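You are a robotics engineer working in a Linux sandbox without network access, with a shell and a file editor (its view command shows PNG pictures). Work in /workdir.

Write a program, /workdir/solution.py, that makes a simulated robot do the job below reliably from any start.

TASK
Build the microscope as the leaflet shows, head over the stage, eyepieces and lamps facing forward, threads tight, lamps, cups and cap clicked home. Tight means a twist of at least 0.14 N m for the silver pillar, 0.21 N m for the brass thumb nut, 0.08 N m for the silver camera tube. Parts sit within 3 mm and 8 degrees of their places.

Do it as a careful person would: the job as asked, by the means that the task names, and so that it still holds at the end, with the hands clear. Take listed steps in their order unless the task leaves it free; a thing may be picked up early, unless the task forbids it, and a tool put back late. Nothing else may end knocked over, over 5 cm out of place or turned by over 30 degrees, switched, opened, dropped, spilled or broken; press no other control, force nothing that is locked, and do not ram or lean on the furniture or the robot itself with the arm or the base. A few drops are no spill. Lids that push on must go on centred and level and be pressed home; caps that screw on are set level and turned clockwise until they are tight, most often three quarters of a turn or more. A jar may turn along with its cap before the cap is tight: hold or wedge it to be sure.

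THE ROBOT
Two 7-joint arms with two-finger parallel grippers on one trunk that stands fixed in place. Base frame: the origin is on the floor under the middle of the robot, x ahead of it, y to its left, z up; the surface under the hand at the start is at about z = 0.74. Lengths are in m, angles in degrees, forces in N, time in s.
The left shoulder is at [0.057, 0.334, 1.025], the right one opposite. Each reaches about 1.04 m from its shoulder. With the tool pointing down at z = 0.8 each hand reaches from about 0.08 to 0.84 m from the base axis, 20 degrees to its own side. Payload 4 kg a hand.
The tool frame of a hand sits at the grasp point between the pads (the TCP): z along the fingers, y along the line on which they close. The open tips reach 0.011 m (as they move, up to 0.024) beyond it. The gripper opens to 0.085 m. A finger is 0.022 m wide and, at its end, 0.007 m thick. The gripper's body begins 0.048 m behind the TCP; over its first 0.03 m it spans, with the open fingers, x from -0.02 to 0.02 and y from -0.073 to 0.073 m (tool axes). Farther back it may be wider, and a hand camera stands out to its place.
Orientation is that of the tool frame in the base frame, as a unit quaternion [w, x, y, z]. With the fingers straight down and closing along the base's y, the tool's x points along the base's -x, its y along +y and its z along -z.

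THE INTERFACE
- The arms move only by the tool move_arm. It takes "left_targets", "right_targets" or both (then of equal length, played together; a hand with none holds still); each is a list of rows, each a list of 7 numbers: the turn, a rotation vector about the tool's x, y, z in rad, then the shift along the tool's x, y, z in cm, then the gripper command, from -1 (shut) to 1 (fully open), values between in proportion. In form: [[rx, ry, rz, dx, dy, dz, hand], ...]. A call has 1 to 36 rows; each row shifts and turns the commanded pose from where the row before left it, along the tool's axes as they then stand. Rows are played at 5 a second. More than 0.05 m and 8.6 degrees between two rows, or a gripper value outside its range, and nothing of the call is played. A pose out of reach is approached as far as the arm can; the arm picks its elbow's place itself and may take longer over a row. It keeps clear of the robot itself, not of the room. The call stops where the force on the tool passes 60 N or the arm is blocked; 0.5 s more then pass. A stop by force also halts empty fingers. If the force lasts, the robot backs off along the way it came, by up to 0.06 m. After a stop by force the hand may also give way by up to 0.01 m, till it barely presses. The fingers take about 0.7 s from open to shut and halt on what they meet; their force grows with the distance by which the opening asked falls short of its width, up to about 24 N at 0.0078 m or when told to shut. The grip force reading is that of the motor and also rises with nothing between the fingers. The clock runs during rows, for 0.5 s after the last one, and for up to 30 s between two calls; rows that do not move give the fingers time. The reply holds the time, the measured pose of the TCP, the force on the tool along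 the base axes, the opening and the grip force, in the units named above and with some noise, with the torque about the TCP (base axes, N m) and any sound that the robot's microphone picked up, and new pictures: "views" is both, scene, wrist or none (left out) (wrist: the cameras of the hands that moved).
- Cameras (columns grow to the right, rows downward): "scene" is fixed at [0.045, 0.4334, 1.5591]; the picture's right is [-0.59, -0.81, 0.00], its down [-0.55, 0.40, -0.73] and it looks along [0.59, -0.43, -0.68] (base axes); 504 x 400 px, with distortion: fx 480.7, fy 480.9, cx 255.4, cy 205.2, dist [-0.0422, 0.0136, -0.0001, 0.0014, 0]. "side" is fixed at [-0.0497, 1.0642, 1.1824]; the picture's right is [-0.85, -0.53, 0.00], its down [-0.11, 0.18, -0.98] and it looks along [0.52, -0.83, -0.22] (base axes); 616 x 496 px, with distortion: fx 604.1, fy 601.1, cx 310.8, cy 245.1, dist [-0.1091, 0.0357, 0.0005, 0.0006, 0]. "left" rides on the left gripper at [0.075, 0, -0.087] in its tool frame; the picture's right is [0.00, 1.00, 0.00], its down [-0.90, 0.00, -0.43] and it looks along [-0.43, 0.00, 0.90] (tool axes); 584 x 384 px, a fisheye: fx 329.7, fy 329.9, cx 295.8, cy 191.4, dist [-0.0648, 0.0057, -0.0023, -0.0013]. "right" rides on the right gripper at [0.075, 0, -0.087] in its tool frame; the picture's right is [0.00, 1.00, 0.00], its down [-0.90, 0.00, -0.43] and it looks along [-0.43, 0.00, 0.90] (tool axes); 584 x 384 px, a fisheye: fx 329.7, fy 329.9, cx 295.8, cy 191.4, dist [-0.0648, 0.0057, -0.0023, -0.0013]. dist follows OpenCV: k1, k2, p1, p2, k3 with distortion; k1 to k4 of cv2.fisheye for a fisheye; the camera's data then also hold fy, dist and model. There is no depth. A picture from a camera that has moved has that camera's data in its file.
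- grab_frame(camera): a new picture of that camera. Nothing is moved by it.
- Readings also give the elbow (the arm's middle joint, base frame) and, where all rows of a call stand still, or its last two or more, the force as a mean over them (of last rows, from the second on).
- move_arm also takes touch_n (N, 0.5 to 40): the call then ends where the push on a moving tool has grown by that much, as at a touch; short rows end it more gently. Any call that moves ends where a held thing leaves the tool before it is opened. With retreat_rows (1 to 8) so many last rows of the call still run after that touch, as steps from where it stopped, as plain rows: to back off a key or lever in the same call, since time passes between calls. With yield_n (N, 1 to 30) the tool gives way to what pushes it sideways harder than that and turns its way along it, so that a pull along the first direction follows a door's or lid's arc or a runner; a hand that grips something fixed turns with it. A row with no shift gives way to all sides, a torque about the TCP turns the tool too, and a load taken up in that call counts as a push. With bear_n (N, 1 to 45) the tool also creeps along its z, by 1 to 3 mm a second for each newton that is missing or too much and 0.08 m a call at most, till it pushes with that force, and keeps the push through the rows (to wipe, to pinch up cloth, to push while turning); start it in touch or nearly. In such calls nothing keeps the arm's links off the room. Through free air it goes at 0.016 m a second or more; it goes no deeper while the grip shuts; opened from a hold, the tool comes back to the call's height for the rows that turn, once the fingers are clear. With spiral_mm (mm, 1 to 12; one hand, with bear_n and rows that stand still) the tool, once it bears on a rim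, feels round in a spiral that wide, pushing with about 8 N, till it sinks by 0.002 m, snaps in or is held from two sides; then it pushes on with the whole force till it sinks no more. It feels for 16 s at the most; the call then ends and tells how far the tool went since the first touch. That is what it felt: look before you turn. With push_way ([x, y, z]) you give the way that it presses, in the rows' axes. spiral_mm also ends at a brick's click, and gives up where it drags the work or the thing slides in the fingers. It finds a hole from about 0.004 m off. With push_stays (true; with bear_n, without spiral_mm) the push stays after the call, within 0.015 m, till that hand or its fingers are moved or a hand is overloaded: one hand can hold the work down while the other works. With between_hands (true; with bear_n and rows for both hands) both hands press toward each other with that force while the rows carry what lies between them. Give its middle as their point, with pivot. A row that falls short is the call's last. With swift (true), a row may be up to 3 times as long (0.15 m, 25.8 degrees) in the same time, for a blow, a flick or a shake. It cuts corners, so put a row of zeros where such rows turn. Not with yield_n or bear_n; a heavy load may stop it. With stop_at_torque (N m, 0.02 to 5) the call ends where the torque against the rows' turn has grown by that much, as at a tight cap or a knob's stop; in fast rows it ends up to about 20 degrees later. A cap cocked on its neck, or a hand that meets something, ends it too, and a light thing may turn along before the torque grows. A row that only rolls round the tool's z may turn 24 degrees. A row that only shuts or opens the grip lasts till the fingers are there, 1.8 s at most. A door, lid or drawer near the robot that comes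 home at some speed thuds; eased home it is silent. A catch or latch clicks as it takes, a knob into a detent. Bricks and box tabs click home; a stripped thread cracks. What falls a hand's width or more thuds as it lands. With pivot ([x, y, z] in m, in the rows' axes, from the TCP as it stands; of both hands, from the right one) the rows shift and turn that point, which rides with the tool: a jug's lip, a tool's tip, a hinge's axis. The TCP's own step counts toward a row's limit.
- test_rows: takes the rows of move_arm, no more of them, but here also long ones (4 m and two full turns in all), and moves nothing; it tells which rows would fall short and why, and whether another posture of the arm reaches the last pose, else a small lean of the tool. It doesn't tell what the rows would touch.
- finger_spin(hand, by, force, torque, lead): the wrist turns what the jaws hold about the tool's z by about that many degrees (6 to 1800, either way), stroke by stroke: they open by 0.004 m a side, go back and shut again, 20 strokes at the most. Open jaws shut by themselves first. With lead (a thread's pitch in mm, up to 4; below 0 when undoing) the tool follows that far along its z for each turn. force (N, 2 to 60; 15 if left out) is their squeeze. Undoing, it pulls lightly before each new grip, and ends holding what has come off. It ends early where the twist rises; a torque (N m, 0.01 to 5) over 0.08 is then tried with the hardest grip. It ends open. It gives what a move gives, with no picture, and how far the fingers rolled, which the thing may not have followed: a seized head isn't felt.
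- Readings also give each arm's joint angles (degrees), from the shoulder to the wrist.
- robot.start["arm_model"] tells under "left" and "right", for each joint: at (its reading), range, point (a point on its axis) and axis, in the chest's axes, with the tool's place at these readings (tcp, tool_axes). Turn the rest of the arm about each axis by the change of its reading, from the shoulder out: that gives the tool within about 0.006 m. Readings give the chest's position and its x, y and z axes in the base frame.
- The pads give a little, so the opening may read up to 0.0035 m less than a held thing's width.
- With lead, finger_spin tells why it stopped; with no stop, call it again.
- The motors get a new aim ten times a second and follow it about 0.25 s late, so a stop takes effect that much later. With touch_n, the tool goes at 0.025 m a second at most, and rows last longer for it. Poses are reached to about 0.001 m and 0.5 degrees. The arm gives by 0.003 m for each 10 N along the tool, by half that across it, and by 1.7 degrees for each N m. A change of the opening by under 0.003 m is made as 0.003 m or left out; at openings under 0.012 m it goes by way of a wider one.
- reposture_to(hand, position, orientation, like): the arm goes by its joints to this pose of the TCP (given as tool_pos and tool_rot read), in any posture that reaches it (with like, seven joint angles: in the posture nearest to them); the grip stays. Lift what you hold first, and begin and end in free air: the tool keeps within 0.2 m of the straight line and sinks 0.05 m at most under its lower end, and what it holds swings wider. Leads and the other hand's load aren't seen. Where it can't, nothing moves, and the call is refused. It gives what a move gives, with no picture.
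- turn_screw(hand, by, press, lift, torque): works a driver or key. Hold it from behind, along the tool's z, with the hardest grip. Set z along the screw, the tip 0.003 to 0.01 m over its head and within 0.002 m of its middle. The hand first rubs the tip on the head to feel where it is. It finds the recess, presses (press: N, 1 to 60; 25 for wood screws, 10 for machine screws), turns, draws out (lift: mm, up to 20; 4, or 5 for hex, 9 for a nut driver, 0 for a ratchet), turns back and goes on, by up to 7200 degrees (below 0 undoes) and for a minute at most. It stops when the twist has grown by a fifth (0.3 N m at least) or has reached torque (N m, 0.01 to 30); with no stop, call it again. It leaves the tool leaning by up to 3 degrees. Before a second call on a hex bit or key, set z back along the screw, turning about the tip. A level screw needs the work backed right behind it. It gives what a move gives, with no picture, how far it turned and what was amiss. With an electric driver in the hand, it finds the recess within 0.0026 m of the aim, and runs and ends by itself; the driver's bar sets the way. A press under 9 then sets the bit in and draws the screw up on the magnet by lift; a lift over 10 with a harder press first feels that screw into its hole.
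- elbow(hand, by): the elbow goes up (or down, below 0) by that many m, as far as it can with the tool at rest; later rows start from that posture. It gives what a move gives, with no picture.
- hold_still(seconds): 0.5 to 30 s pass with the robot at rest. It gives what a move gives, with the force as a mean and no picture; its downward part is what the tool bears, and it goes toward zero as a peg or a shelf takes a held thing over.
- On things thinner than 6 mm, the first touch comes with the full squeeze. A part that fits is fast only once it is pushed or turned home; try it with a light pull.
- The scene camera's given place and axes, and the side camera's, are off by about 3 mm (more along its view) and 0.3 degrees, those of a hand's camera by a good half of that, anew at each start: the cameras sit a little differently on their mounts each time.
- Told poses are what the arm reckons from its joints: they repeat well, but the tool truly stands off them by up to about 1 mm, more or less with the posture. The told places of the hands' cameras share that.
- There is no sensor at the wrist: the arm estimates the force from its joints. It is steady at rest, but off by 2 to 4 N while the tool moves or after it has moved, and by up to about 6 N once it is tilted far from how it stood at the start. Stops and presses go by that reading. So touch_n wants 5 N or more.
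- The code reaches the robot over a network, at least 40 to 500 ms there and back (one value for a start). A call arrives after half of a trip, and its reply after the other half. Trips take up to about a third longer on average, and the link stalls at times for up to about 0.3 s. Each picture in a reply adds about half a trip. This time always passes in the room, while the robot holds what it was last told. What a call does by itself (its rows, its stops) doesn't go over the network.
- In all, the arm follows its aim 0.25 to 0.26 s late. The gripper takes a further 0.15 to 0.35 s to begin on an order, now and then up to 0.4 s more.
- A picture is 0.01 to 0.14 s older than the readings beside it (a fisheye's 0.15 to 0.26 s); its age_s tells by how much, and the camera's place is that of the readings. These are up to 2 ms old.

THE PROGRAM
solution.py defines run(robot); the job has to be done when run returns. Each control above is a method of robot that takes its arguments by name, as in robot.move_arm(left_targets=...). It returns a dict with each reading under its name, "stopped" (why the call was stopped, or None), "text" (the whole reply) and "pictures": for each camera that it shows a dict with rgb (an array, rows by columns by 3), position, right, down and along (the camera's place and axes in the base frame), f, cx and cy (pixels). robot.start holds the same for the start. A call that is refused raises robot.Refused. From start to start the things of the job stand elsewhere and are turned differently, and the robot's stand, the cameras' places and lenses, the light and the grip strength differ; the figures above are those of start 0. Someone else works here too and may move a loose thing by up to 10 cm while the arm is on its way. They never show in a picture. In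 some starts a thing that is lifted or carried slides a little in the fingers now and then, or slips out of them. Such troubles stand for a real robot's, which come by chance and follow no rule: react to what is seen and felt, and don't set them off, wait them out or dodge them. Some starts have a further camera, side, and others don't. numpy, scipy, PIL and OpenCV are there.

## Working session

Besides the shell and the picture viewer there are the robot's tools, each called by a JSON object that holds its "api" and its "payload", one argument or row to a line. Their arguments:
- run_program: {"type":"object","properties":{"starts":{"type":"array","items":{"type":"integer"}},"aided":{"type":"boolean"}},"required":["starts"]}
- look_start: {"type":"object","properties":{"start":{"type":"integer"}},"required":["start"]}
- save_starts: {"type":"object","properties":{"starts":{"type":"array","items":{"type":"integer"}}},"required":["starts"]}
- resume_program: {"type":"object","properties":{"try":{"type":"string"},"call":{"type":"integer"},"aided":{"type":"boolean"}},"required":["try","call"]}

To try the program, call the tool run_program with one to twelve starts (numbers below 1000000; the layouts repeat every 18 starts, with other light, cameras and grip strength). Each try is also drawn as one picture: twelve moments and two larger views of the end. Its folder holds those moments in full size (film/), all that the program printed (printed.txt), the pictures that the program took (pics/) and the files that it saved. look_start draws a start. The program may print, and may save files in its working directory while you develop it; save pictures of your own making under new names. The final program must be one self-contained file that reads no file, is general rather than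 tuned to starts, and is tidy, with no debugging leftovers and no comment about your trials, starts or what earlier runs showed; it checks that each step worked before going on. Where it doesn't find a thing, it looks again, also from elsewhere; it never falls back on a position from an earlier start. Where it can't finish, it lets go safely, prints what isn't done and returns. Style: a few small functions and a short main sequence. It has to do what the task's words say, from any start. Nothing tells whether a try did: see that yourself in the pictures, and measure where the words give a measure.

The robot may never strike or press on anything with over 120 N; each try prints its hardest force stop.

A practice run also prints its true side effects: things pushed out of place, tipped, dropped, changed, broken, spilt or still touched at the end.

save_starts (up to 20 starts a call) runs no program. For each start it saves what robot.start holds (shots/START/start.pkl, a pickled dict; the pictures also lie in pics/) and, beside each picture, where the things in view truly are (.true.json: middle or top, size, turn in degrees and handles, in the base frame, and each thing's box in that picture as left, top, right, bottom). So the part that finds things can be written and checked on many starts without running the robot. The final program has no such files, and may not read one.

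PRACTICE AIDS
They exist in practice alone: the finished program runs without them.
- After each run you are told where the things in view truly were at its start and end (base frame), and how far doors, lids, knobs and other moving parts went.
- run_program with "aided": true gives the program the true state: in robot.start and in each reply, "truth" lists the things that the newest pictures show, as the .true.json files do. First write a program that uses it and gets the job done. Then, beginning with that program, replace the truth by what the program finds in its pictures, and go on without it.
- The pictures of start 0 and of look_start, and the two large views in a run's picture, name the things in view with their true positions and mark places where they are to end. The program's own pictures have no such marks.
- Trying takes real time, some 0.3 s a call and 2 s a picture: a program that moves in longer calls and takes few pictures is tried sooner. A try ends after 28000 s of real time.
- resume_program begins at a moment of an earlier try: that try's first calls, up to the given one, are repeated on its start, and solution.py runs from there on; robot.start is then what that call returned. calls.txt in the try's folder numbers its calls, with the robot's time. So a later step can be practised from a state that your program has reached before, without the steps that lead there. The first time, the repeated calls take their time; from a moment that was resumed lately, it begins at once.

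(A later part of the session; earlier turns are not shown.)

View /workdir/v/a.png

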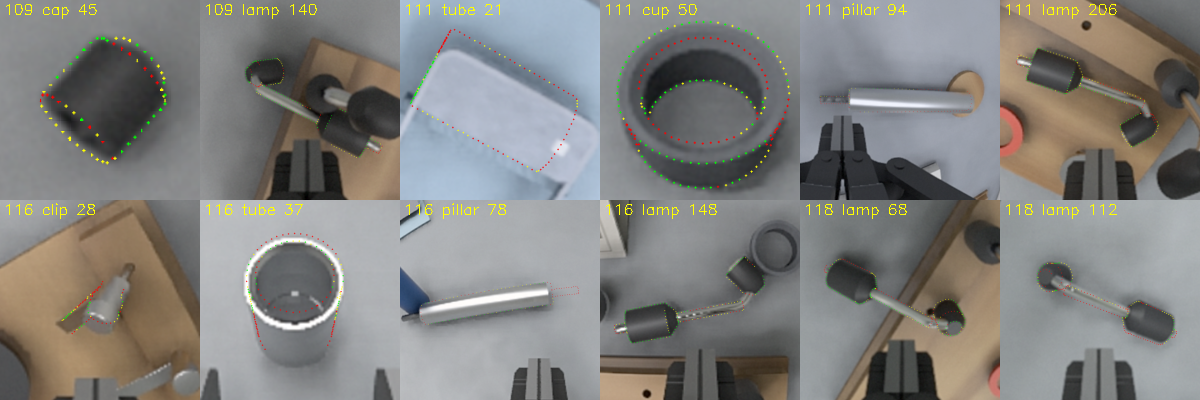

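```bash
cd /workdir && wc -l src/*.py && cat build.sh && cat src/0_dbg.py && cat src/a_geom.py
```

```text
   72 src/0_dbg.py
  253 src/a_geom.py
  110 src/b_parts.py
  165 src/c_arm.py
  268 src/d_sight.py
  282 src/e_plan.py
  243 src/f_find.py
  536 src/g_job.py
 1929 total
#!/bin/bash
# build.sh [final]
cd /workdir
if [ "$1" = final ]; then cat src/[a-z]_*.py | grep -v '# DBG' > solution.py; else cat src/0_dbg.py src/[a-z]_*.py > solution.py; fi
python3 -c "import ast;ast.parse(open('/workdir/solution.py').read())" && wc -l solution.py
import pickle, sys, time, traceback
DBG = dict(clock=0, looks=[], truth=None, why={})
def dbg(*a):
    with open('log.txt', 'a') as f: print(f"{DBG['clock']:.0f}", *a, file=f)
def dbg_reply(arm, r):
    DBG['clock'] = r['clock']; DBG['last'] = r
    extra = [l[:110] for l in r['text'].split('\n') if not l.startswith(('left_', 'right_', 'clock', 'chest', 'strokes', 'fingers rolled')) and 'joints allow' not in l and 'hardest press' not in l and 'stops so far' not in l and 'out of reach, approached as far as the arm can: row 1' not in l and not l.startswith('truth') and 'changed by as much' not in l and l.strip()]
    if extra: dbg('   !', arm.side[0], *extra)
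DBG_NAMES={'microscope base':'base','black stage plate':'plate','stage clip':'clip','blue spacer sleeve':'sleeve','red thrust ring':'ring','focus arm':'focus arm','steel washer':'washer','microscope head':'head','green eyepiece camera':'camera','eyepiece':'eyepiece','spot lamp':'lamp','silver pillar':'pillar','brass thumb nut':'nut'}
def dbg_truth(bench, truth):
    for t in truth or []:
        kind = DBG_NAMES.get(t['name'])
        if not bench.all(kind): continue
        pts = part_patches(kind).reshape(-1, 3); mid = (pts.min(0) + pts.max(0)) / 2
        part = min(bench.all(kind), key=lambda p: norm(apply(p.T, mid) - t['centre']))
        d = np.r_[(t['centre'] - apply(part.T, mid)) / MM, t.get('tilt', 0) - angle(part.T[:3, 2], UP), 0 if kind in ROUND else wrap(t['yaw'] - 90 - yaw_of(part.T))]
        d[2] += 3 * (kind == 'base')
        if (abs(d - getattr(part, 'dbg_d', 0)) > (2.5 if part.parent in bench.arms or part.built_in else 4)).any():
            part.dbg_d = d; dbg(f"   TRUTH[{len(DBG['looks'])}]", kind, 'held' if part.parent in bench.arms else 'in' if part.built_in else 'loose', d.round().astype(int))
def dbg_look(bench, arm, shot, truth):
    other = bench.other(arm); dbg_truth(bench, truth)
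    DBG['looks'].append(dict(truth=truth, clock=DBG['clock'], side=arm.side, T=arm.T, q=arm.q, width=arm.width, mount=arm.mount, oT=other.T, oq=other.q, owidth=other.width, shot={k: v for k, v in shot.items() if k != 'rgb'},
        parts=[(p.kind, p.T, bench.parts.index(p.parent) if p.parent in bench.parts else getattr(p.parent, 'side', None), p.built_in) for p in bench.parts]))
def dbg_save(bench):
    pickle.dump(DBG['looks'], open('looks.pkl', 'wb'))
    r = bench.robot.grab_frame(camera='scene'); pickle.dump(r.get('truth'), open('end.pkl', 'wb')); dbg_truth(bench, r.get('truth'))
def dbg_off(A, B):
    D = inv(A) @ B
    return ' '.join(f'{v:.1f}' for v in D[:3, 3] / MM) + ' | ' + ' '.join(f'{v:.1f}' for v in np.degrees(turn_of(D)))
DBG_T0 = time.time()
def dbg_times(): return f"(wall {time.time() - DBG_T0:.0f} cpu {time.process_time():.0f})"
def dbg_way(bench, arm, legs, goal):
    scene, sets = bench.obstacles(arm), hand_patches(round(max(arm.width, arm.opening) / MM))
    for part in bench.riding(arm): sets = np.vstack([sets, apply(inv(arm.T) @ part.T, part_patches(part.kind))])
    poses = np.concatenate([arm.T[None], *legs, goal[None]]); _, j, s = (v[0] for v in arm.follow(arm.q, poses[None]))
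    r, l = room_left(scene, poses, sets).min(1) / MM, link_room(scene, j) / MM
    return f"hand {r[0]:.0f}/{r.min():.0f}@{r.argmin()}/{r[-1]:.0f} link {l[0]:.0f}/{l.min():.0f}@{l.argmin()}/{l[-1]:.0f} strain {s.max():.1f}"
DROP = []
RESCUE = 0.5
def dbg_drop(arm, part):
    if part.kind in DROP and not getattr(part, 'dbg_dropped', 0):
        part.dbg_dropped = 1; r = np.random.default_rng(int(DBG['clock'] * 10))
        h = r.uniform(0.015, 0.04); dbg('DROP', part.kind, round(h / MM + 25))
        lean = r.uniform(0, 28 if part.kind in STRETCHES else 12); a = r.uniform(0, 360); P = pose(*part.T[:3, 3]) @ pose(yaw=a)
        arm.go(shifted(arm.T, h * UP))
        arm.play(steps(arm.T, arm.within_reach(shifted(P @ pose(pitch=lean) @ inv(P) @ shifted(arm.T, -h * UP), h * UP))))
        held, arm.held_width, arm.opening = arm.held_width, 0, min(arm.width + 0.02, OPEN)
        arm.play([arm.T] * 3); arm.play([arm.T @ pose(z=-0.02)])
        arm.held_width, arm.opening = held, 0
        arm.play([arm.T]); arm.play([arm.T] * 3)
def dbg_rescue(bench, seats):
    r = np.random.default_rng(int(abs(sum(bench.robot.start['left_tool_pos'])) * 1e4) + int(DBG['clock'] * 10))
    if r.uniform() >= RESCUE or not hasattr(bench.robot, 'grab_frame'): return False
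    def stand_up(bench, part):
        if not getattr(part, 'dbg_dropped', 0): set_aside(bench, part)
        for _ in range(4):
            set_aside(bench, part)
            if part.tilt() < 30: return
        raise Trouble('still lying')
    for k in r.permutation([0, 1, 3, 4, 6, 7, 8, 10, 11, 12, 13, 14, 15, 17]):
        seat = seats[k]; DROP[:] = [seat.part.kind]; dbg('RESCUE', seat.part.kind, dbg_times())
        if DBG['clock'] > 1900: break
        try:
            insist(bench, build_in, seats, seat) if k in (0, 1, 4) else insist(bench, stand_up, seat.part)
            dbg('RESCUED', seat.part.kind)
        except Trouble:
            dbg('LOST', seat.part.kind); seat.part.in_doubt = False
            with contextlib.suppress(Trouble): empty_hands(bench)
        except Exception: dbg(traceback.format_exc()); break
    return True
def dbg_pose(tag, part, rating, T):
    dbg(f"   {tag}[{len(DBG['looks']) - 1}] {part.kind} {rating:.2f} {(T[:3, 3] / MM).round()} tilt {angle(T[:3, 2], UP):.0f} ({DBG['why'].get(T.tobytes())})")
"""Builds the microscope of the leaflet with two arms and their hand cameras.

Every part is a small model made of cylinders and boxes. The same models serve to find the parts in
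the pictures, to choose grips and ways that touch nothing, and to check each step afterwards.
"""
import collections
import contextlib
import copy
import functools
import itertools
from dataclasses import dataclass, field

import cv2
import numpy as np
from scipy.spatial import ConvexHull
from scipy.spatial.transform import Rotation

MM = 0.001
UP = np.array([0.0, 0.0, 1.0])
TABLE = 0.74


class Trouble(Exception):
    """An action did not work out as it should."""


# ---------------------------------------------------------------- poses (4 x 4 matrices)

def pose(x=0.0, y=0.0, z=0.0, yaw=0.0, pitch=0.0, roll=0.0):
    T = np.eye(4)
    T[:3, :3] = Rotation.from_euler("ZYX", [yaw, pitch, roll], degrees=True).as_matrix()
    T[:3, 3] = x, y, z
    return T


def at(x=0.0, y=0.0, z=0.0, yaw=0.0, pitch=0.0, roll=0.0):
    """A pose given in mm."""
    return pose(x * MM, y * MM, z * MM, yaw, pitch, roll)


def nudge(v):
    """The pose for a shift v[:3] and a rotation vector v[3:]."""
    T = np.eye(4)
    T[:3, :3] = Rotation.from_rotvec(v[3:]).as_matrix()
    T[:3, 3] = v[:3]
    return T


def turn_of(T):
    return Rotation.from_matrix(T[..., :3, :3]).as_rotvec()


def inv(T):
    return np.linalg.inv(T)


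def apply(T, points):
    return np.asarray(points) @ T[:3, :3].T + T[:3, 3]


def shifted(T, by):
    T = T.copy()
    T[..., :3, 3] += by
    return T


def norm(v):
    return np.linalg.norm(v, axis=-1)


def dot(u, v):
    return (u * v).sum(-1)


def unit(v):
    return v / (norm(v)[..., None] + 1e-12)


def wrap(degrees):
    return (degrees + 180.0) % 360.0 - 180.0


def yaw_of(T):
    return float(np.degrees(np.arctan2(T[1, 0], T[0, 0])))


def angle(u, v, about=None):
    """The angle from u to v in degrees, with a sign if an axis is given."""
    across = np.cross(u, v)
    return np.degrees(np.arctan2(norm(across) if about is None else dot(across, about), dot(u, v)))


def gap(A, B):
    return norm(A[..., :3, 3] - B[..., :3, 3])


# ---------------------------------------------------------------- solids

class Round:
    """A cylinder or cone about z from z0 to z1, perhaps with a bore; sizes in mm."""

    def __init__(self, colour, z0, z1, r0, r1=None, bore=0.0, place=np.eye(4)):
        self.colour, self.place = colour, place
        self.z0, self.z1, self.bore = z0 * MM, z1 * MM, bore * MM
        self.r0, self.r1 = r0 * MM, (r0 if r1 is None else r1) * MM
        self.slope = (self.r1 - self.r0) / (self.z1 - self.z0)
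        r = max(self.r0, self.r1)
        self.low, self.high = np.array([-r, -r, self.z0]), np.array([r, r, self.z1])

    def hit(self, eye, rays):
        """How far each ray goes until it meets the solid, and the normal there (shortened in the dim bore)."""
        depths = []
        for r, k in ((self.r0, self.slope), (self.bore or np.nan, 0.0)):
            s, ds = r + k * (eye[2] - self.z0), k * rays[:, 2]
            a = rays[:, 0] ** 2 + rays[:, 1] ** 2 - ds ** 2
            b = rays[:, :2] @ eye[:2] - s * ds
            root = np.sqrt(b * b - a * (eye[:2] @ eye[:2] - s * s))
            for t in ((-b - root) / a, (-b + root) / a):
                z = eye[2] + t * rays[:, 2]
                depths.append(np.where((z >= self.z0) & (z <= self.z1) & (t > 0), t, np.inf))
        for z, r in ((self.z0, self.r0), (self.z1, self.r1)):
            t = (z - eye[2]) / rays[:, 2]
            out = np.hypot(eye[0] + t * rays[:, 0], eye[1] + t * rays[:, 1])
            depths.append(np.where((out <= r) & (out >= self.bore) & (t > 0), t, np.inf))
        depth, face = np.min(depths, 0), np.argmin(depths, 0)
        outward = unit((eye + depth[:, None] * rays) * [1, 1, 0])
        normal = outward * np.array([1, 1, -1, -1, 0, 0])[face, None]
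        normal[:, 2] = np.array([-self.slope, -self.slope, 0, 0, -1, 1])[face]
        return depth, unit(normal) * np.array([1, 1, 0.5, 0.5, 1, 1])[face, None]

    def edges(self, eye, step):
        """Points on the rims and on the outline as seen from the eye, with their tangents."""
        found = []
        for z, r in ((self.z0, self.r0), (self.z1, self.r1), (self.z0, self.bore), (self.z1, self.bore)):
            if r > 0:
                a = np.linspace(0, 2 * np.pi, max(12, int(2 * np.pi * r / step)), endpoint=False)
                found.append(np.c_[r * np.cos(a), r * np.sin(a), 0 * a + z, -np.sin(a), np.cos(a), 0 * a])
        c = (self.r0 + self.slope * (eye[2] - self.z0)) / (np.hypot(eye[0], eye[1]) + 1e-9)
        if abs(c) < 1:
            for a in np.arctan2(eye[1], eye[0]) + np.array([-1, 1]) * np.arccos(c):
                ends = np.outer([self.r0, self.r1], [np.cos(a), np.sin(a), 0]) + np.outer([self.z0, self.z1], UP)
                found.append(line(*ends, step))
        return np.vstack(found)

    def distance(self, p):
        """How far points are from the solid, a narrow bore counted as filled."""
        r = np.hypot(p[..., 0], p[..., 1])
        out = np.maximum(r - self.high[0], self.bore - r if self.bore > 0.02 else -1.0)
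        return outside(np.stack([out, np.maximum(self.z0 - p[..., 2], p[..., 2] - self.z1)], -1))


class Box:
    """A box between the given bounds, in mm."""

    def __init__(self, colour, xs, ys, zs, place=np.eye(4)):
        self.colour, self.place = colour, place
        self.low, self.high = np.sort(np.array([xs, ys, zs], float)).T * MM

    def hit(self, eye, rays):
        a, b = (self.low - eye) / rays, (self.high - eye) / rays
        enter, leave = np.minimum(a, b), np.maximum(a, b).min(1)
        t = enter.max(1)
        return np.where((t < leave) & (t > 0), t, np.inf), -np.sign(rays) * np.eye(3)[enter.argmax(1)]

    def edges(self, eye, step):
        found = []
        for corner in np.array(list(np.ndindex(2, 2, 2))):
            start = np.where(corner, self.high, self.low)
            found += [line(start, np.where(np.arange(3) == axis, self.high, start), step)
                      for axis in np.flatnonzero(corner == 0)]
        return np.vstack(found)

    def distance(self, p):
        return outside(np.maximum(self.low - p, p - self.high))


def outside(excess):
    return norm(np.maximum(excess, 0)) + np.minimum(excess.max(-1), 0)


def line(a, b, step):
    n = max(1, int(norm(b - a) / step))
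    return np.c_[a + np.outer((np.arange(n) + 0.5) / n, b - a), np.tile(unit(b - a), (n, 1))]


def placed(solids, T):
    """A scene: solids, each with its pose in the robot's base frame."""
    return [(solid, T @ solid.place) for solid in solids]


def ball(solid, T):
    return apply(T, (solid.low + solid.high) / 2), norm(solid.high - solid.low) / 2


def cast(scene, eye, rays):
    """For each ray the depth, the index of the solid that it meets (-1 for none) and the normal there."""
    depth, which, normal = np.full(len(rays), np.inf), np.full(len(rays), -1), np.zeros((len(rays), 3))
    with np.errstate(all="ignore"):
        for k, (solid, T) in enumerate(scene):
            centre, radius = ball(solid, T)
            offset = centre - eye
            near = np.flatnonzero(offset @ offset - np.maximum(rays @ offset, 0) ** 2 < radius ** 2)
            if len(near):
                t, n = solid.hit((eye - T[:3, 3]) @ T[:3, :3], rays[near] @ T[:3, :3])
                nearer = t < depth[near]
                near = near[nearer]
                depth[near], which[near], normal[near] = t[nearer], k, n[nearer] @ T[:3, :3].T
    return depth, which, normal


def clearance(scene, points, radii=0.0, enough=0.03):
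    """For each set of points (sets x points x 3) its distance from the scene, up to `enough`."""
    radii = np.broadcast_to(radii, points.shape[1])
    least = np.full(len(points), enough)
    middle = points.mean(1)
    spread = (norm(points - middle[:, None]) + radii).max(1)
    low, high = middle.min(0) - spread.max() - enough, middle.max(0) + spread.max() + enough
    for solid, T in scene:
        centre, radius = ball(solid, T)
        if outside(np.maximum(low - centre, centre - high)) > radius:
            continue
        back = inv(T)
        near = np.flatnonzero(solid.distance(apply(back, middle)) - spread < least)
        if len(near):
            least[near] = np.minimum(least[near], (solid.distance(apply(back, points[near])) - radii).min(1))
    return least


def skin(solids, step=0.008):
    """Points all over the surfaces of solids."""
    found = []
    for solid in solids:
        axes = [np.linspace(a, b, int((b - a) / step) + 2) for a, b in zip(solid.low, solid.high)]
        grid = np.stack(np.meshgrid(*axes), -1).reshape(-1, 3)
        points = np.vstack([solid.edges(UP, step)[:, :3], grid[abs(solid.distance(grid) + step / 3) < step / 2]])
        found.append(apply(solid.place, points))
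    points = np.vstack(found)
    return points[np.unique(np.round(points / (0.6 * step)), axis=0, return_index=True)[1]]


def patches(points):
    """Sorts points into sets of 24 near neighbours."""
    if len(points) <= 24:
        return np.resize(points, (1, 24, 3))
    points = points[np.argsort(points[:, np.ptp(points, axis=0).argmax()])]
    half = 24 * ((len(points) + 23) // 48)
    return np.vstack([patches(points[:half]), patches(points[half:])])


def room_left(scene, poses, sets):
    """How far each set of points stays from the scene when it rides with each of the poses."""
    points = sets.reshape(-1, 3) @ poses[:, :3, :3].swapaxes(1, 2) + poses[:, None, :3, 3]
    return clearance(scene, points.reshape(-1, *sets.shape[1:])).reshape(len(poses), -1)
```

```bash
cd /workdir && cat src/b_parts.py && cat src/c_arm.py
```

```text
# ---------------------------------------------------------------- the things (mm; x is forward, z up)

# Colours as they compare with the table top; the last figure tells how much a surface shines.
GREY, WHITE, PAPER = (1.0, 1.0, 1.0, 0), (1.58, 1.52, 1.43, 0), (2.2, 2.1, 1.95, 0)
BLACK, RUBBER, LENS = (0.41, 0.4, 0.4, 0), (0.66, 0.65, 0.67, 0), (0.23, 0.31, 0.41, 0)
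WOOD, RED = (1.08, 0.8, 0.53, 0), (1.44, 0.53, 0.42, 0)
BLUE, GREEN = (0.43, 0.7, 1.15, 0), (0.56, 0.98, 0.73, 0)
STEEL, BRASS = (1.0, 0.97, 0.93, 1), (1.0, 0.75, 0.23, 1)
UNKNOWN = (np.nan,) * 4

BOTH = (-1, 1)
LAMP_HEAD = at(12.7, 0, 84.6, pitch=-54.3)
OVER_THE_STAGE = at(40, 0, 101)  # the head, as seen from the base
EYE_TUBES = [at(35, 32 * side, 147, pitch=35) for side in BOTH]

SHAPES = {
    "base": [Box(WHITE, (-115, 115), (-90, 90), (6, 22)), Round(WHITE, 22, 30, 21, place=at(-75)),
             Round(STEEL, 30, 43, 4.5, place=at(-75)), Round(BLACK, 22, 24, 34, bore=29.6, place=at(40)),
             *[Round(BLACK, 22, 22.2, 6, place=at(0, 66 * side)) for side in BOTH],
             *[Round(BLACK, 22, 22.2, 5.25, place=at(-8, 20 * side)) for side in BOTH]],
    "tray": [Box(WOOD, (-115, 35), (-115, 115), (0, 8)), Box(WOOD, (-108, -82), (-110, 110), (8, 24)),
             *[Box(WOOD, (-r, r), (y - r, y + r), (8, 16)) for y, r in ((-75, 18), (0, 12.5), (70, 10.5))]],
    "foot": [Round(WOOD, 0, 8, 32), Round(WOOD, 8, 16, 4)],
    "leaflet": [Box(PAPER, (0, 3), (-210, 210), (0, 90), place=at(pitch=30)),
                Box(UNKNOWN, (0, 3), (-210, 210), (90, 297), place=at(pitch=30)),
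                Box(UNKNOWN, (45, 148), (-208, 208), (0, 75))],
    "plate": [Round(BLACK, 0, 6, 29)],
    "clip": [Round(STEEL, -13, 0, 2.5), Round(STEEL, 0, 15.3, 4.8), Round(STEEL, 15.3, 22, 6.4),
             Box(STEEL, (4, 46), (-4, 4), (5.6, 6.6))],
    "pillar": [Round(STEEL, 0, 148, 12.5), Round(STEEL, 148, 178, 4)],
    "lamp": [Round(STEEL, -10, 0, 3), Round(BLACK, 0, 26, 11), Round(BLACK, 26, 32.5, 11, 3.3),
             Round(STEEL, 32.5, 75, 3), Round(BLACK, -16.5, 0, 8.8, place=LAMP_HEAD),
             Round(BLACK, 0, 5.7, 8.8, 5, place=LAMP_HEAD)],
    "sleeve": [Round(BLUE, 0, 95, 17, bore=12.9), Round(BLACK, 1, 2, 12.4)],
    "ring": [Round(RED, 0, 4, 20, bore=12.9)],
    "focus arm": [Round(WHITE, 0, 50, 22, bore=12.8), Box(WHITE, (15, 72), (-18.5, 18.5), (1, 48)),
                  Box(WHITE, (72, 83), (-12, 12), (2, 20)), Round(WHITE, 0, 22, 34.5, bore=26, place=at(115)),
                  *[Round(BLACK, 18.5, 35, 15, place=at(52, 0, 25, roll=90 * side)) for side in BOTH]],
    "washer": [Round(STEEL, 0, 3, 17, bore=4.3)],
    "nut": [Round(BRASS, 0, 3, 9), Round(BRASS, 3, 14, 15.8, bore=4)],
    "cap": [Round(BLACK, 0, 13, 7.9), Round(BLACK, 13, 16, 7.9, 5)],
    "head": [Round(BLACK, 0, 50, 24), Round(WHITE, 50, 90, 31), Box(WHITE, (-28, 28), (-48, 48), (90, 118)),
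             Round(STEEL, 118, 126, 11, place=at(-11)),
             *[Round(BLACK, -44, 0, 15, bore=11.8, place=mouth) for mouth in EYE_TUBES]],
    "tube": [Round(STEEL, 0, 48, 14.5, bore=11.8), Round(BLACK, 1, 2, 11.8)],
    "camera": [Round(STEEL, 0, 19, 11.3), Round(GREEN, 19, 23, 14, 21.8), Round(GREEN, 23, 52, 21.8),
               Round(BLACK, 52, 52.2, 17)],
    "eyepiece": [Round(STEEL, 0, 20, 11.5), Round(BLACK, 20, 35, 14.3), Round(WHITE, 35, 37, 14.4),
                 Round(BLACK, 37, 44, 14.3), Round(BLACK, 44, 50, 13), Round(LENS, 50, 50.2, 9)],
    "cup": [Round(RUBBER, 0, 9.5, 16.3, bore=13.3), Round(RUBBER, 9.5, 15.7, 17.5, 18.7, bore=14)],
}
ON_TRAY = [("plate", at(0, -75, 16)), ("ring", at(0, 0, 16)), ("washer", at(0, 70, 16)),
           ("clip", at(-95, -90, 24)), ("clip", at(-95, -40, 24)),
           ("lamp", at(-95, 20, 24)), ("lamp", at(-95, 80, 24))]


def finger_reach(width):
    """How far the finger tips stand beyond the TCP at an opening."""
    return 0.0245 - 0.0575 + np.sqrt(0.0575 ** 2 - (width / 2 - 0.0057) ** 2)


def hand_shape(width):
    """The gripper at an opening, in the tool frame."""
    inner, tip = width / 2 / MM, finger_reach(width) / MM
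    solids = [Box(UNKNOWN, (-19, 19), (-16, 16), (-70, -48)), Box(UNKNOWN, (-32, 32), (-40, 40), (-140, -72)),
              Box(UNKNOWN, (62, 100), (-24, 24), (-130, -89)), Box(UNKNOWN, (-62, -30), (-22, 22), (-150, -88)),
              Box(UNKNOWN, (30, 84), (-46, 46), (-190, -140)), Round(UNKNOWN, -200, -140, 47)]
    for s in BOTH:
        lean = np.degrees(np.arcsin((inner - 5.7) / 57.5))
        solids += [Box(UNKNOWN, (-11, 11), (s * inner, s * (inner + 7.5)), (tip - 38, tip)),
                   Box(UNKNOWN, (-8, 8), (s * (inner + 7), s * (inner + 15)), (tip - 38, tip - 12)),
                   Box(UNKNOWN, (-14, 14), (s * (inner + 1), s * (inner + 32)), (tip - 58, tip - 39)),
                   Box(UNKNOWN, (-15, 15), (-6, 6), (0, 58), place=at(0, s * 13.2, -77.8, roll=-s * lean)),
                   Box(UNKNOWN, (-12, 12), (s * (inner + 14), s * (inner / 5 + 64)), (-92, tip - 56))]
    return solids


class Part:
    """A thing whose pose is kept relative to what bears it: another part, a hand, or the table (None)."""

    def __init__(self, kind, T, parent=None):
        self.kind, self.built_in, self.in_doubt = kind, False, False
        self.likely = []  # poses in which it may have come to rest if it slipped from the hand
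        self.bad_spots = []  # where it could not be set down
        self.misses = []  # where it seemed to be, but could not be gripped
        self.put(T, parent)

    @property
    def T(self):
        return self.place if self.parent is None else self.parent.T @ self.place

    def put(self, T, parent):
        self.parent, self.place = parent, T if parent is None else inv(parent.T) @ T

    def rides_on(self, other):
        return self is other or self.parent is other or isinstance(self.parent, Part) and self.parent.rides_on(other)

    def root(self):
        return self.parent.root() if isinstance(self.parent, Part) else self

    def tilt(self):
        return angle(self.T[:3, 2], UP)

    def middle(self):
        return apply(self.T, part_patches(self.kind).mean((0, 1)))

    def scene(self):
        return placed(SHAPES[self.kind], self.T)


# ---------------------------------------------------------------- the arms

DOWN = pose(pitch=180)  # fingers straight down, camera toward the robot
LENS_PLACE = at(75, 0, -87, pitch=-25.5) @ at(yaw=90)
WRIST, SPAN, LINK, OPEN = 0.3095, 0.722, 0.058, 0.085


def glide(A, B, shares, long_way=False):
    """Poses on the straight way from A to each B: the tool's axis swings while the tool rolls about it."""
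    a, b = A[:3, 2], B[:, :3, 2]
    swing = unit(np.cross(a, b)) * np.radians(angle(a, b))[:, None]
    roll = angle(Rotation.from_rotvec(swing).apply(A[:3, 0].copy()), B[:, :3, 0], b)
    roll = np.radians(roll - 360 * np.sign(roll) * long_way)
    way = np.tile(np.eye(4), (len(B), len(shares), 1, 1))
    for k, u in enumerate(shares):
        way[:, k, :3, :3] = (Rotation.from_rotvec(u * swing).as_matrix() @ A[:3, :3]
                             @ Rotation.from_rotvec(np.outer(u * roll, UP)).as_matrix())
        way[:, k, :3, 3] = (1 - u) * A[:3, 3] + u * B[:, :3, 3]
    return way


def steps(A, B, length=0.035, long_way=False):
    """Poses from A to B, near enough to each other to be the rows of a call."""
    turn = np.degrees(norm(turn_of(inv(A) @ B)))
    turn = 375 - turn + angle(A[:3, 2], B[:3, 2]) if long_way else turn
    count = int(np.ceil(max(gap(A, B) / length, turn / 7.0, 1)))
    return glide(A, B[None], np.arange(1, count + 1) / count, long_way)[0]


def rod(a, b, radius):
    """A cylinder from a to b, as a scene."""
    x, y, z = b - a
    along = pose(*a, np.degrees(np.arctan2(y, x)), np.degrees(np.arctan2(np.hypot(x, y), z)))
    return placed([Round(UNKNOWN, -radius / 2, norm(b - a) / MM + radius / 2, radius)], along)


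def elbow_swing(joints):
    """By how many degrees the elbow leans out of the upright plane through shoulder and wrist, in each posture."""
    along, out = joints[:, 5] - joints[:, 1], joints[:, 3] - joints[:, 1]
    return angle(np.cross(along, UP), np.cross(along, out))


class Arm:
    """One arm: its readings, its kinematics and its plain moves."""

    def __init__(self, robot, side):
        self.robot, self.side, self.opening, self.mount = robot, side, OPEN, np.eye(4)
        self.steadies, self.held_width, self.clicks = False, 0.0, 0
        model, chest = robot.start["arm_model"][side], pose(*robot.start["chest position"])
        chest[:3, :3] = Rotation.from_matrix(np.transpose(robot.start["chest axes"])).as_matrix()
        self.zero, self.limits = np.radians(model["at"]), np.radians(model["range"])
        self.points, self.axes = apply(chest, model["point"]), unit(np.array(model["axis"]) @ chest[:3, :3].T)
        self.twists = np.zeros((7, 4, 4))
        self.twists[:, :3, :3] = np.cross(np.eye(3), self.axes[:, None])
        self.twists[:, :3, 3] = np.cross(self.points, self.axes)
        self.shoulder = self.points[1]
        self.read(robot.start)
        self.tool_zero = self.T
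        self.rest = pose(0.45, self.shoulder[1], 1.06, yaw=180) @ DOWN
        self.rest_joints = np.radians([0, 10, 0, 85, 0, 85, 0])
        self.rest_joints = self.follow(self.rest_joints, np.array([[self.rest] * 12]))[0][0, -1]

    def read(self, reply):
        w, x, y, z = reply[self.side + "_tool_rot"]
        self.T = pose(*reply[self.side + "_tool_pos"])
        self.T[:3, :3] = Rotation.from_quat([x, y, z, w]).as_matrix()
        self.q = np.radians(reply[self.side + "_joint angles"])
        self.width = reply[self.side + "_gripper_width"]
        self.force = np.array(reply[self.side + "_contact_force"])
        self.clicks += sum(row.startswith("heard") and ("snap" in row or "click" in row) for row in reply["text"].split("\n"))
        dbg_reply(self, reply)  # DBG
        return reply

    def call(self, control, **arguments):
        try:
            return self.read(getattr(self.robot, control)(**arguments))
        except self.robot.Refused as refusal:
            raise Trouble(f"the robot refused a move: {refusal}") from refusal

    def chain(self, q):
        """The tool's pose and the joints' points and axes for each row of joint angles."""
        turns = (q - self.zero)[..., None, None]
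        moves = np.eye(4) + np.sin(turns) * self.twists + (1 - np.cos(turns)) * (self.twists @ self.twists)
        moves = np.stack(list(itertools.accumulate(moves.swapaxes(0, 1), np.matmul)), 1)
        points = (moves[..., :3, :3] @ self.points[..., None])[..., 0] + moves[..., :3, 3]
        return moves[:, -1] @ self.tool_zero, points, (moves[..., :3, :3] @ self.axes[..., None])[..., 0]

    def follow(self, q, ways, elbow_up=True):
        """Joint angles, joint points and strain along ways (ways x poses)."""
        q, found = np.broadcast_to(q, (len(ways), 7)), []
        for goal in ways.swapaxes(0, 1):
            for lift in (2.0 * elbow_up, 0.0, 0.0):
                T, points, axes = self.chain(q)
                miss = np.c_[goal[:, :3, 3] - T[:, :3, 3], np.cross(T[:, :3, :3], goal[:, :3, :3], axis=1).sum(2) / 2]
                J = np.concatenate([np.cross(axes, T[:, None, :3, 3] - points), axes], 2).swapaxes(1, 2)
                rise = np.cross(axes, points[:, 3:4] - points)[..., 2] * (np.arange(7) < 3)
                rise *= lift * (abs(q[:, 5:6]) > 0.5)
                rest = np.linalg.solve(J @ J.swapaxes(1, 2) + 1e-5 * np.eye(6), miss[..., None] - J @ rise[..., None])
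                q = q + np.clip(rise + (J.swapaxes(1, 2) @ rest)[..., 0], -0.4, 0.4)
            found.append((q, points, self.strain(q, points) + 100 * norm(miss)))
        return [np.stack(column, 1) for column in zip(*found)]

    def strain(self, q, points):
        """From 0 for an easy posture to 1 and more for one at the arm's limits."""
        room = np.degrees(np.minimum(q - self.limits[:, 0], self.limits[:, 1] - q)) / [12, 8, 12, 14, 20, 5, 18]
        straight = np.hypot(np.sin(q[:, 5]), np.cos(q[:, 4])) / 0.25
        return (1 / np.maximum(np.c_[room, straight], 0.1) ** 2).max(1)

    def span(self, T):
        return norm(T[..., :3, 3] - WRIST * T[..., :3, 2] - self.shoulder)

    def within_reach(self, T):
        """Poses drawn toward the shoulder, on their level, as far as the arm's length asks."""
        out = T[..., :3, 3] - WRIST * T[..., :3, 2] - self.shoulder
        excess = norm(out[..., :2]) - np.sqrt(np.maximum(SPAN ** 2 - out[..., 2] ** 2, 0.01))
        return shifted(T, -unit(out * [1, 1, 0]) * np.maximum(excess, 0)[..., None])

    def body(self, resting=False):
        """The arm as it stands, or as it stands at rest, as a scene."""
        T, points, _ = self.chain((self.rest_joints if resting else self.q)[None])
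        links = [solid for a, b in ((1, 3), (3, 5), (5, 6)) for solid in rod(*points[0, [a, b]], LINK / MM)]
        return links + placed(hand_shape(self.width), T[0] if resting else self.T)

    def play(self, poses, **options):
        """Moves through the poses; returns the last reply."""
        hand, before, rows = 2 * np.clip(self.opening / OPEN, 0, 1) - 1, self.T, []
        for T in poses:
            step, before = inv(before) @ T, T
            rows.append([float(v) for v in (*turn_of(step), *100 * step[:3, 3], hand)])
        for first in range(0, len(rows), 36):
            reply = self.call("move_arm", **{self.side + "_targets": rows[first:first + 36]}, **options)
            if self.has_lost_hold():
                raise Trouble(f"a part slipped out of the {self.side} hand")
            if reply["stopped"]:
                break
        return reply

    def has_lost_hold(self):
        return self.width < self.held_width - 0.004

    def go(self, T, length=0.035, exact=False, **options):
        """Goes straight to a pose, in rows of the given length."""
        reply = self.play([*steps(self.T, T, length), T], **options)
        for _ in range(2 * exact):
            if not reply["stopped"] and gap(self.T, T) > 0.0003:
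                reply = self.play([T, T])
        if reply["stopped"] or gap(self.T, T) > 0.008:
            raise Trouble(f"the {self.side} hand did not get where it should: {reply['stopped']}")

    def sweep(self, poses):
        """Goes through free air, and stops to raise the elbow wherever that has swung out."""
        while len(poses):
            swing = elbow_swing(self.follow(self.q, poses[None], elbow_up=False)[1][0])
            stretch, poses = np.split(poses, [np.append(np.flatnonzero(swing[3:] > 17) + 3, len(poses))[0]])
            reply = self.play([*stretch, stretch[-1]])
            if reply["stopped"] or gap(self.T, stretch[-1]) > 0.02:
                raise Trouble(f"the {self.side} arm was held up: {reply['stopped']}")
            if abs(self.q[5]) > 0.5 and elbow_swing(self.chain(self.q[None])[1])[0] > 10:
                self.call("elbow", hand=self.side, by=0.2)

    def set_opening(self, opening):
        self.opening = opening
        self.play([self.T])
```

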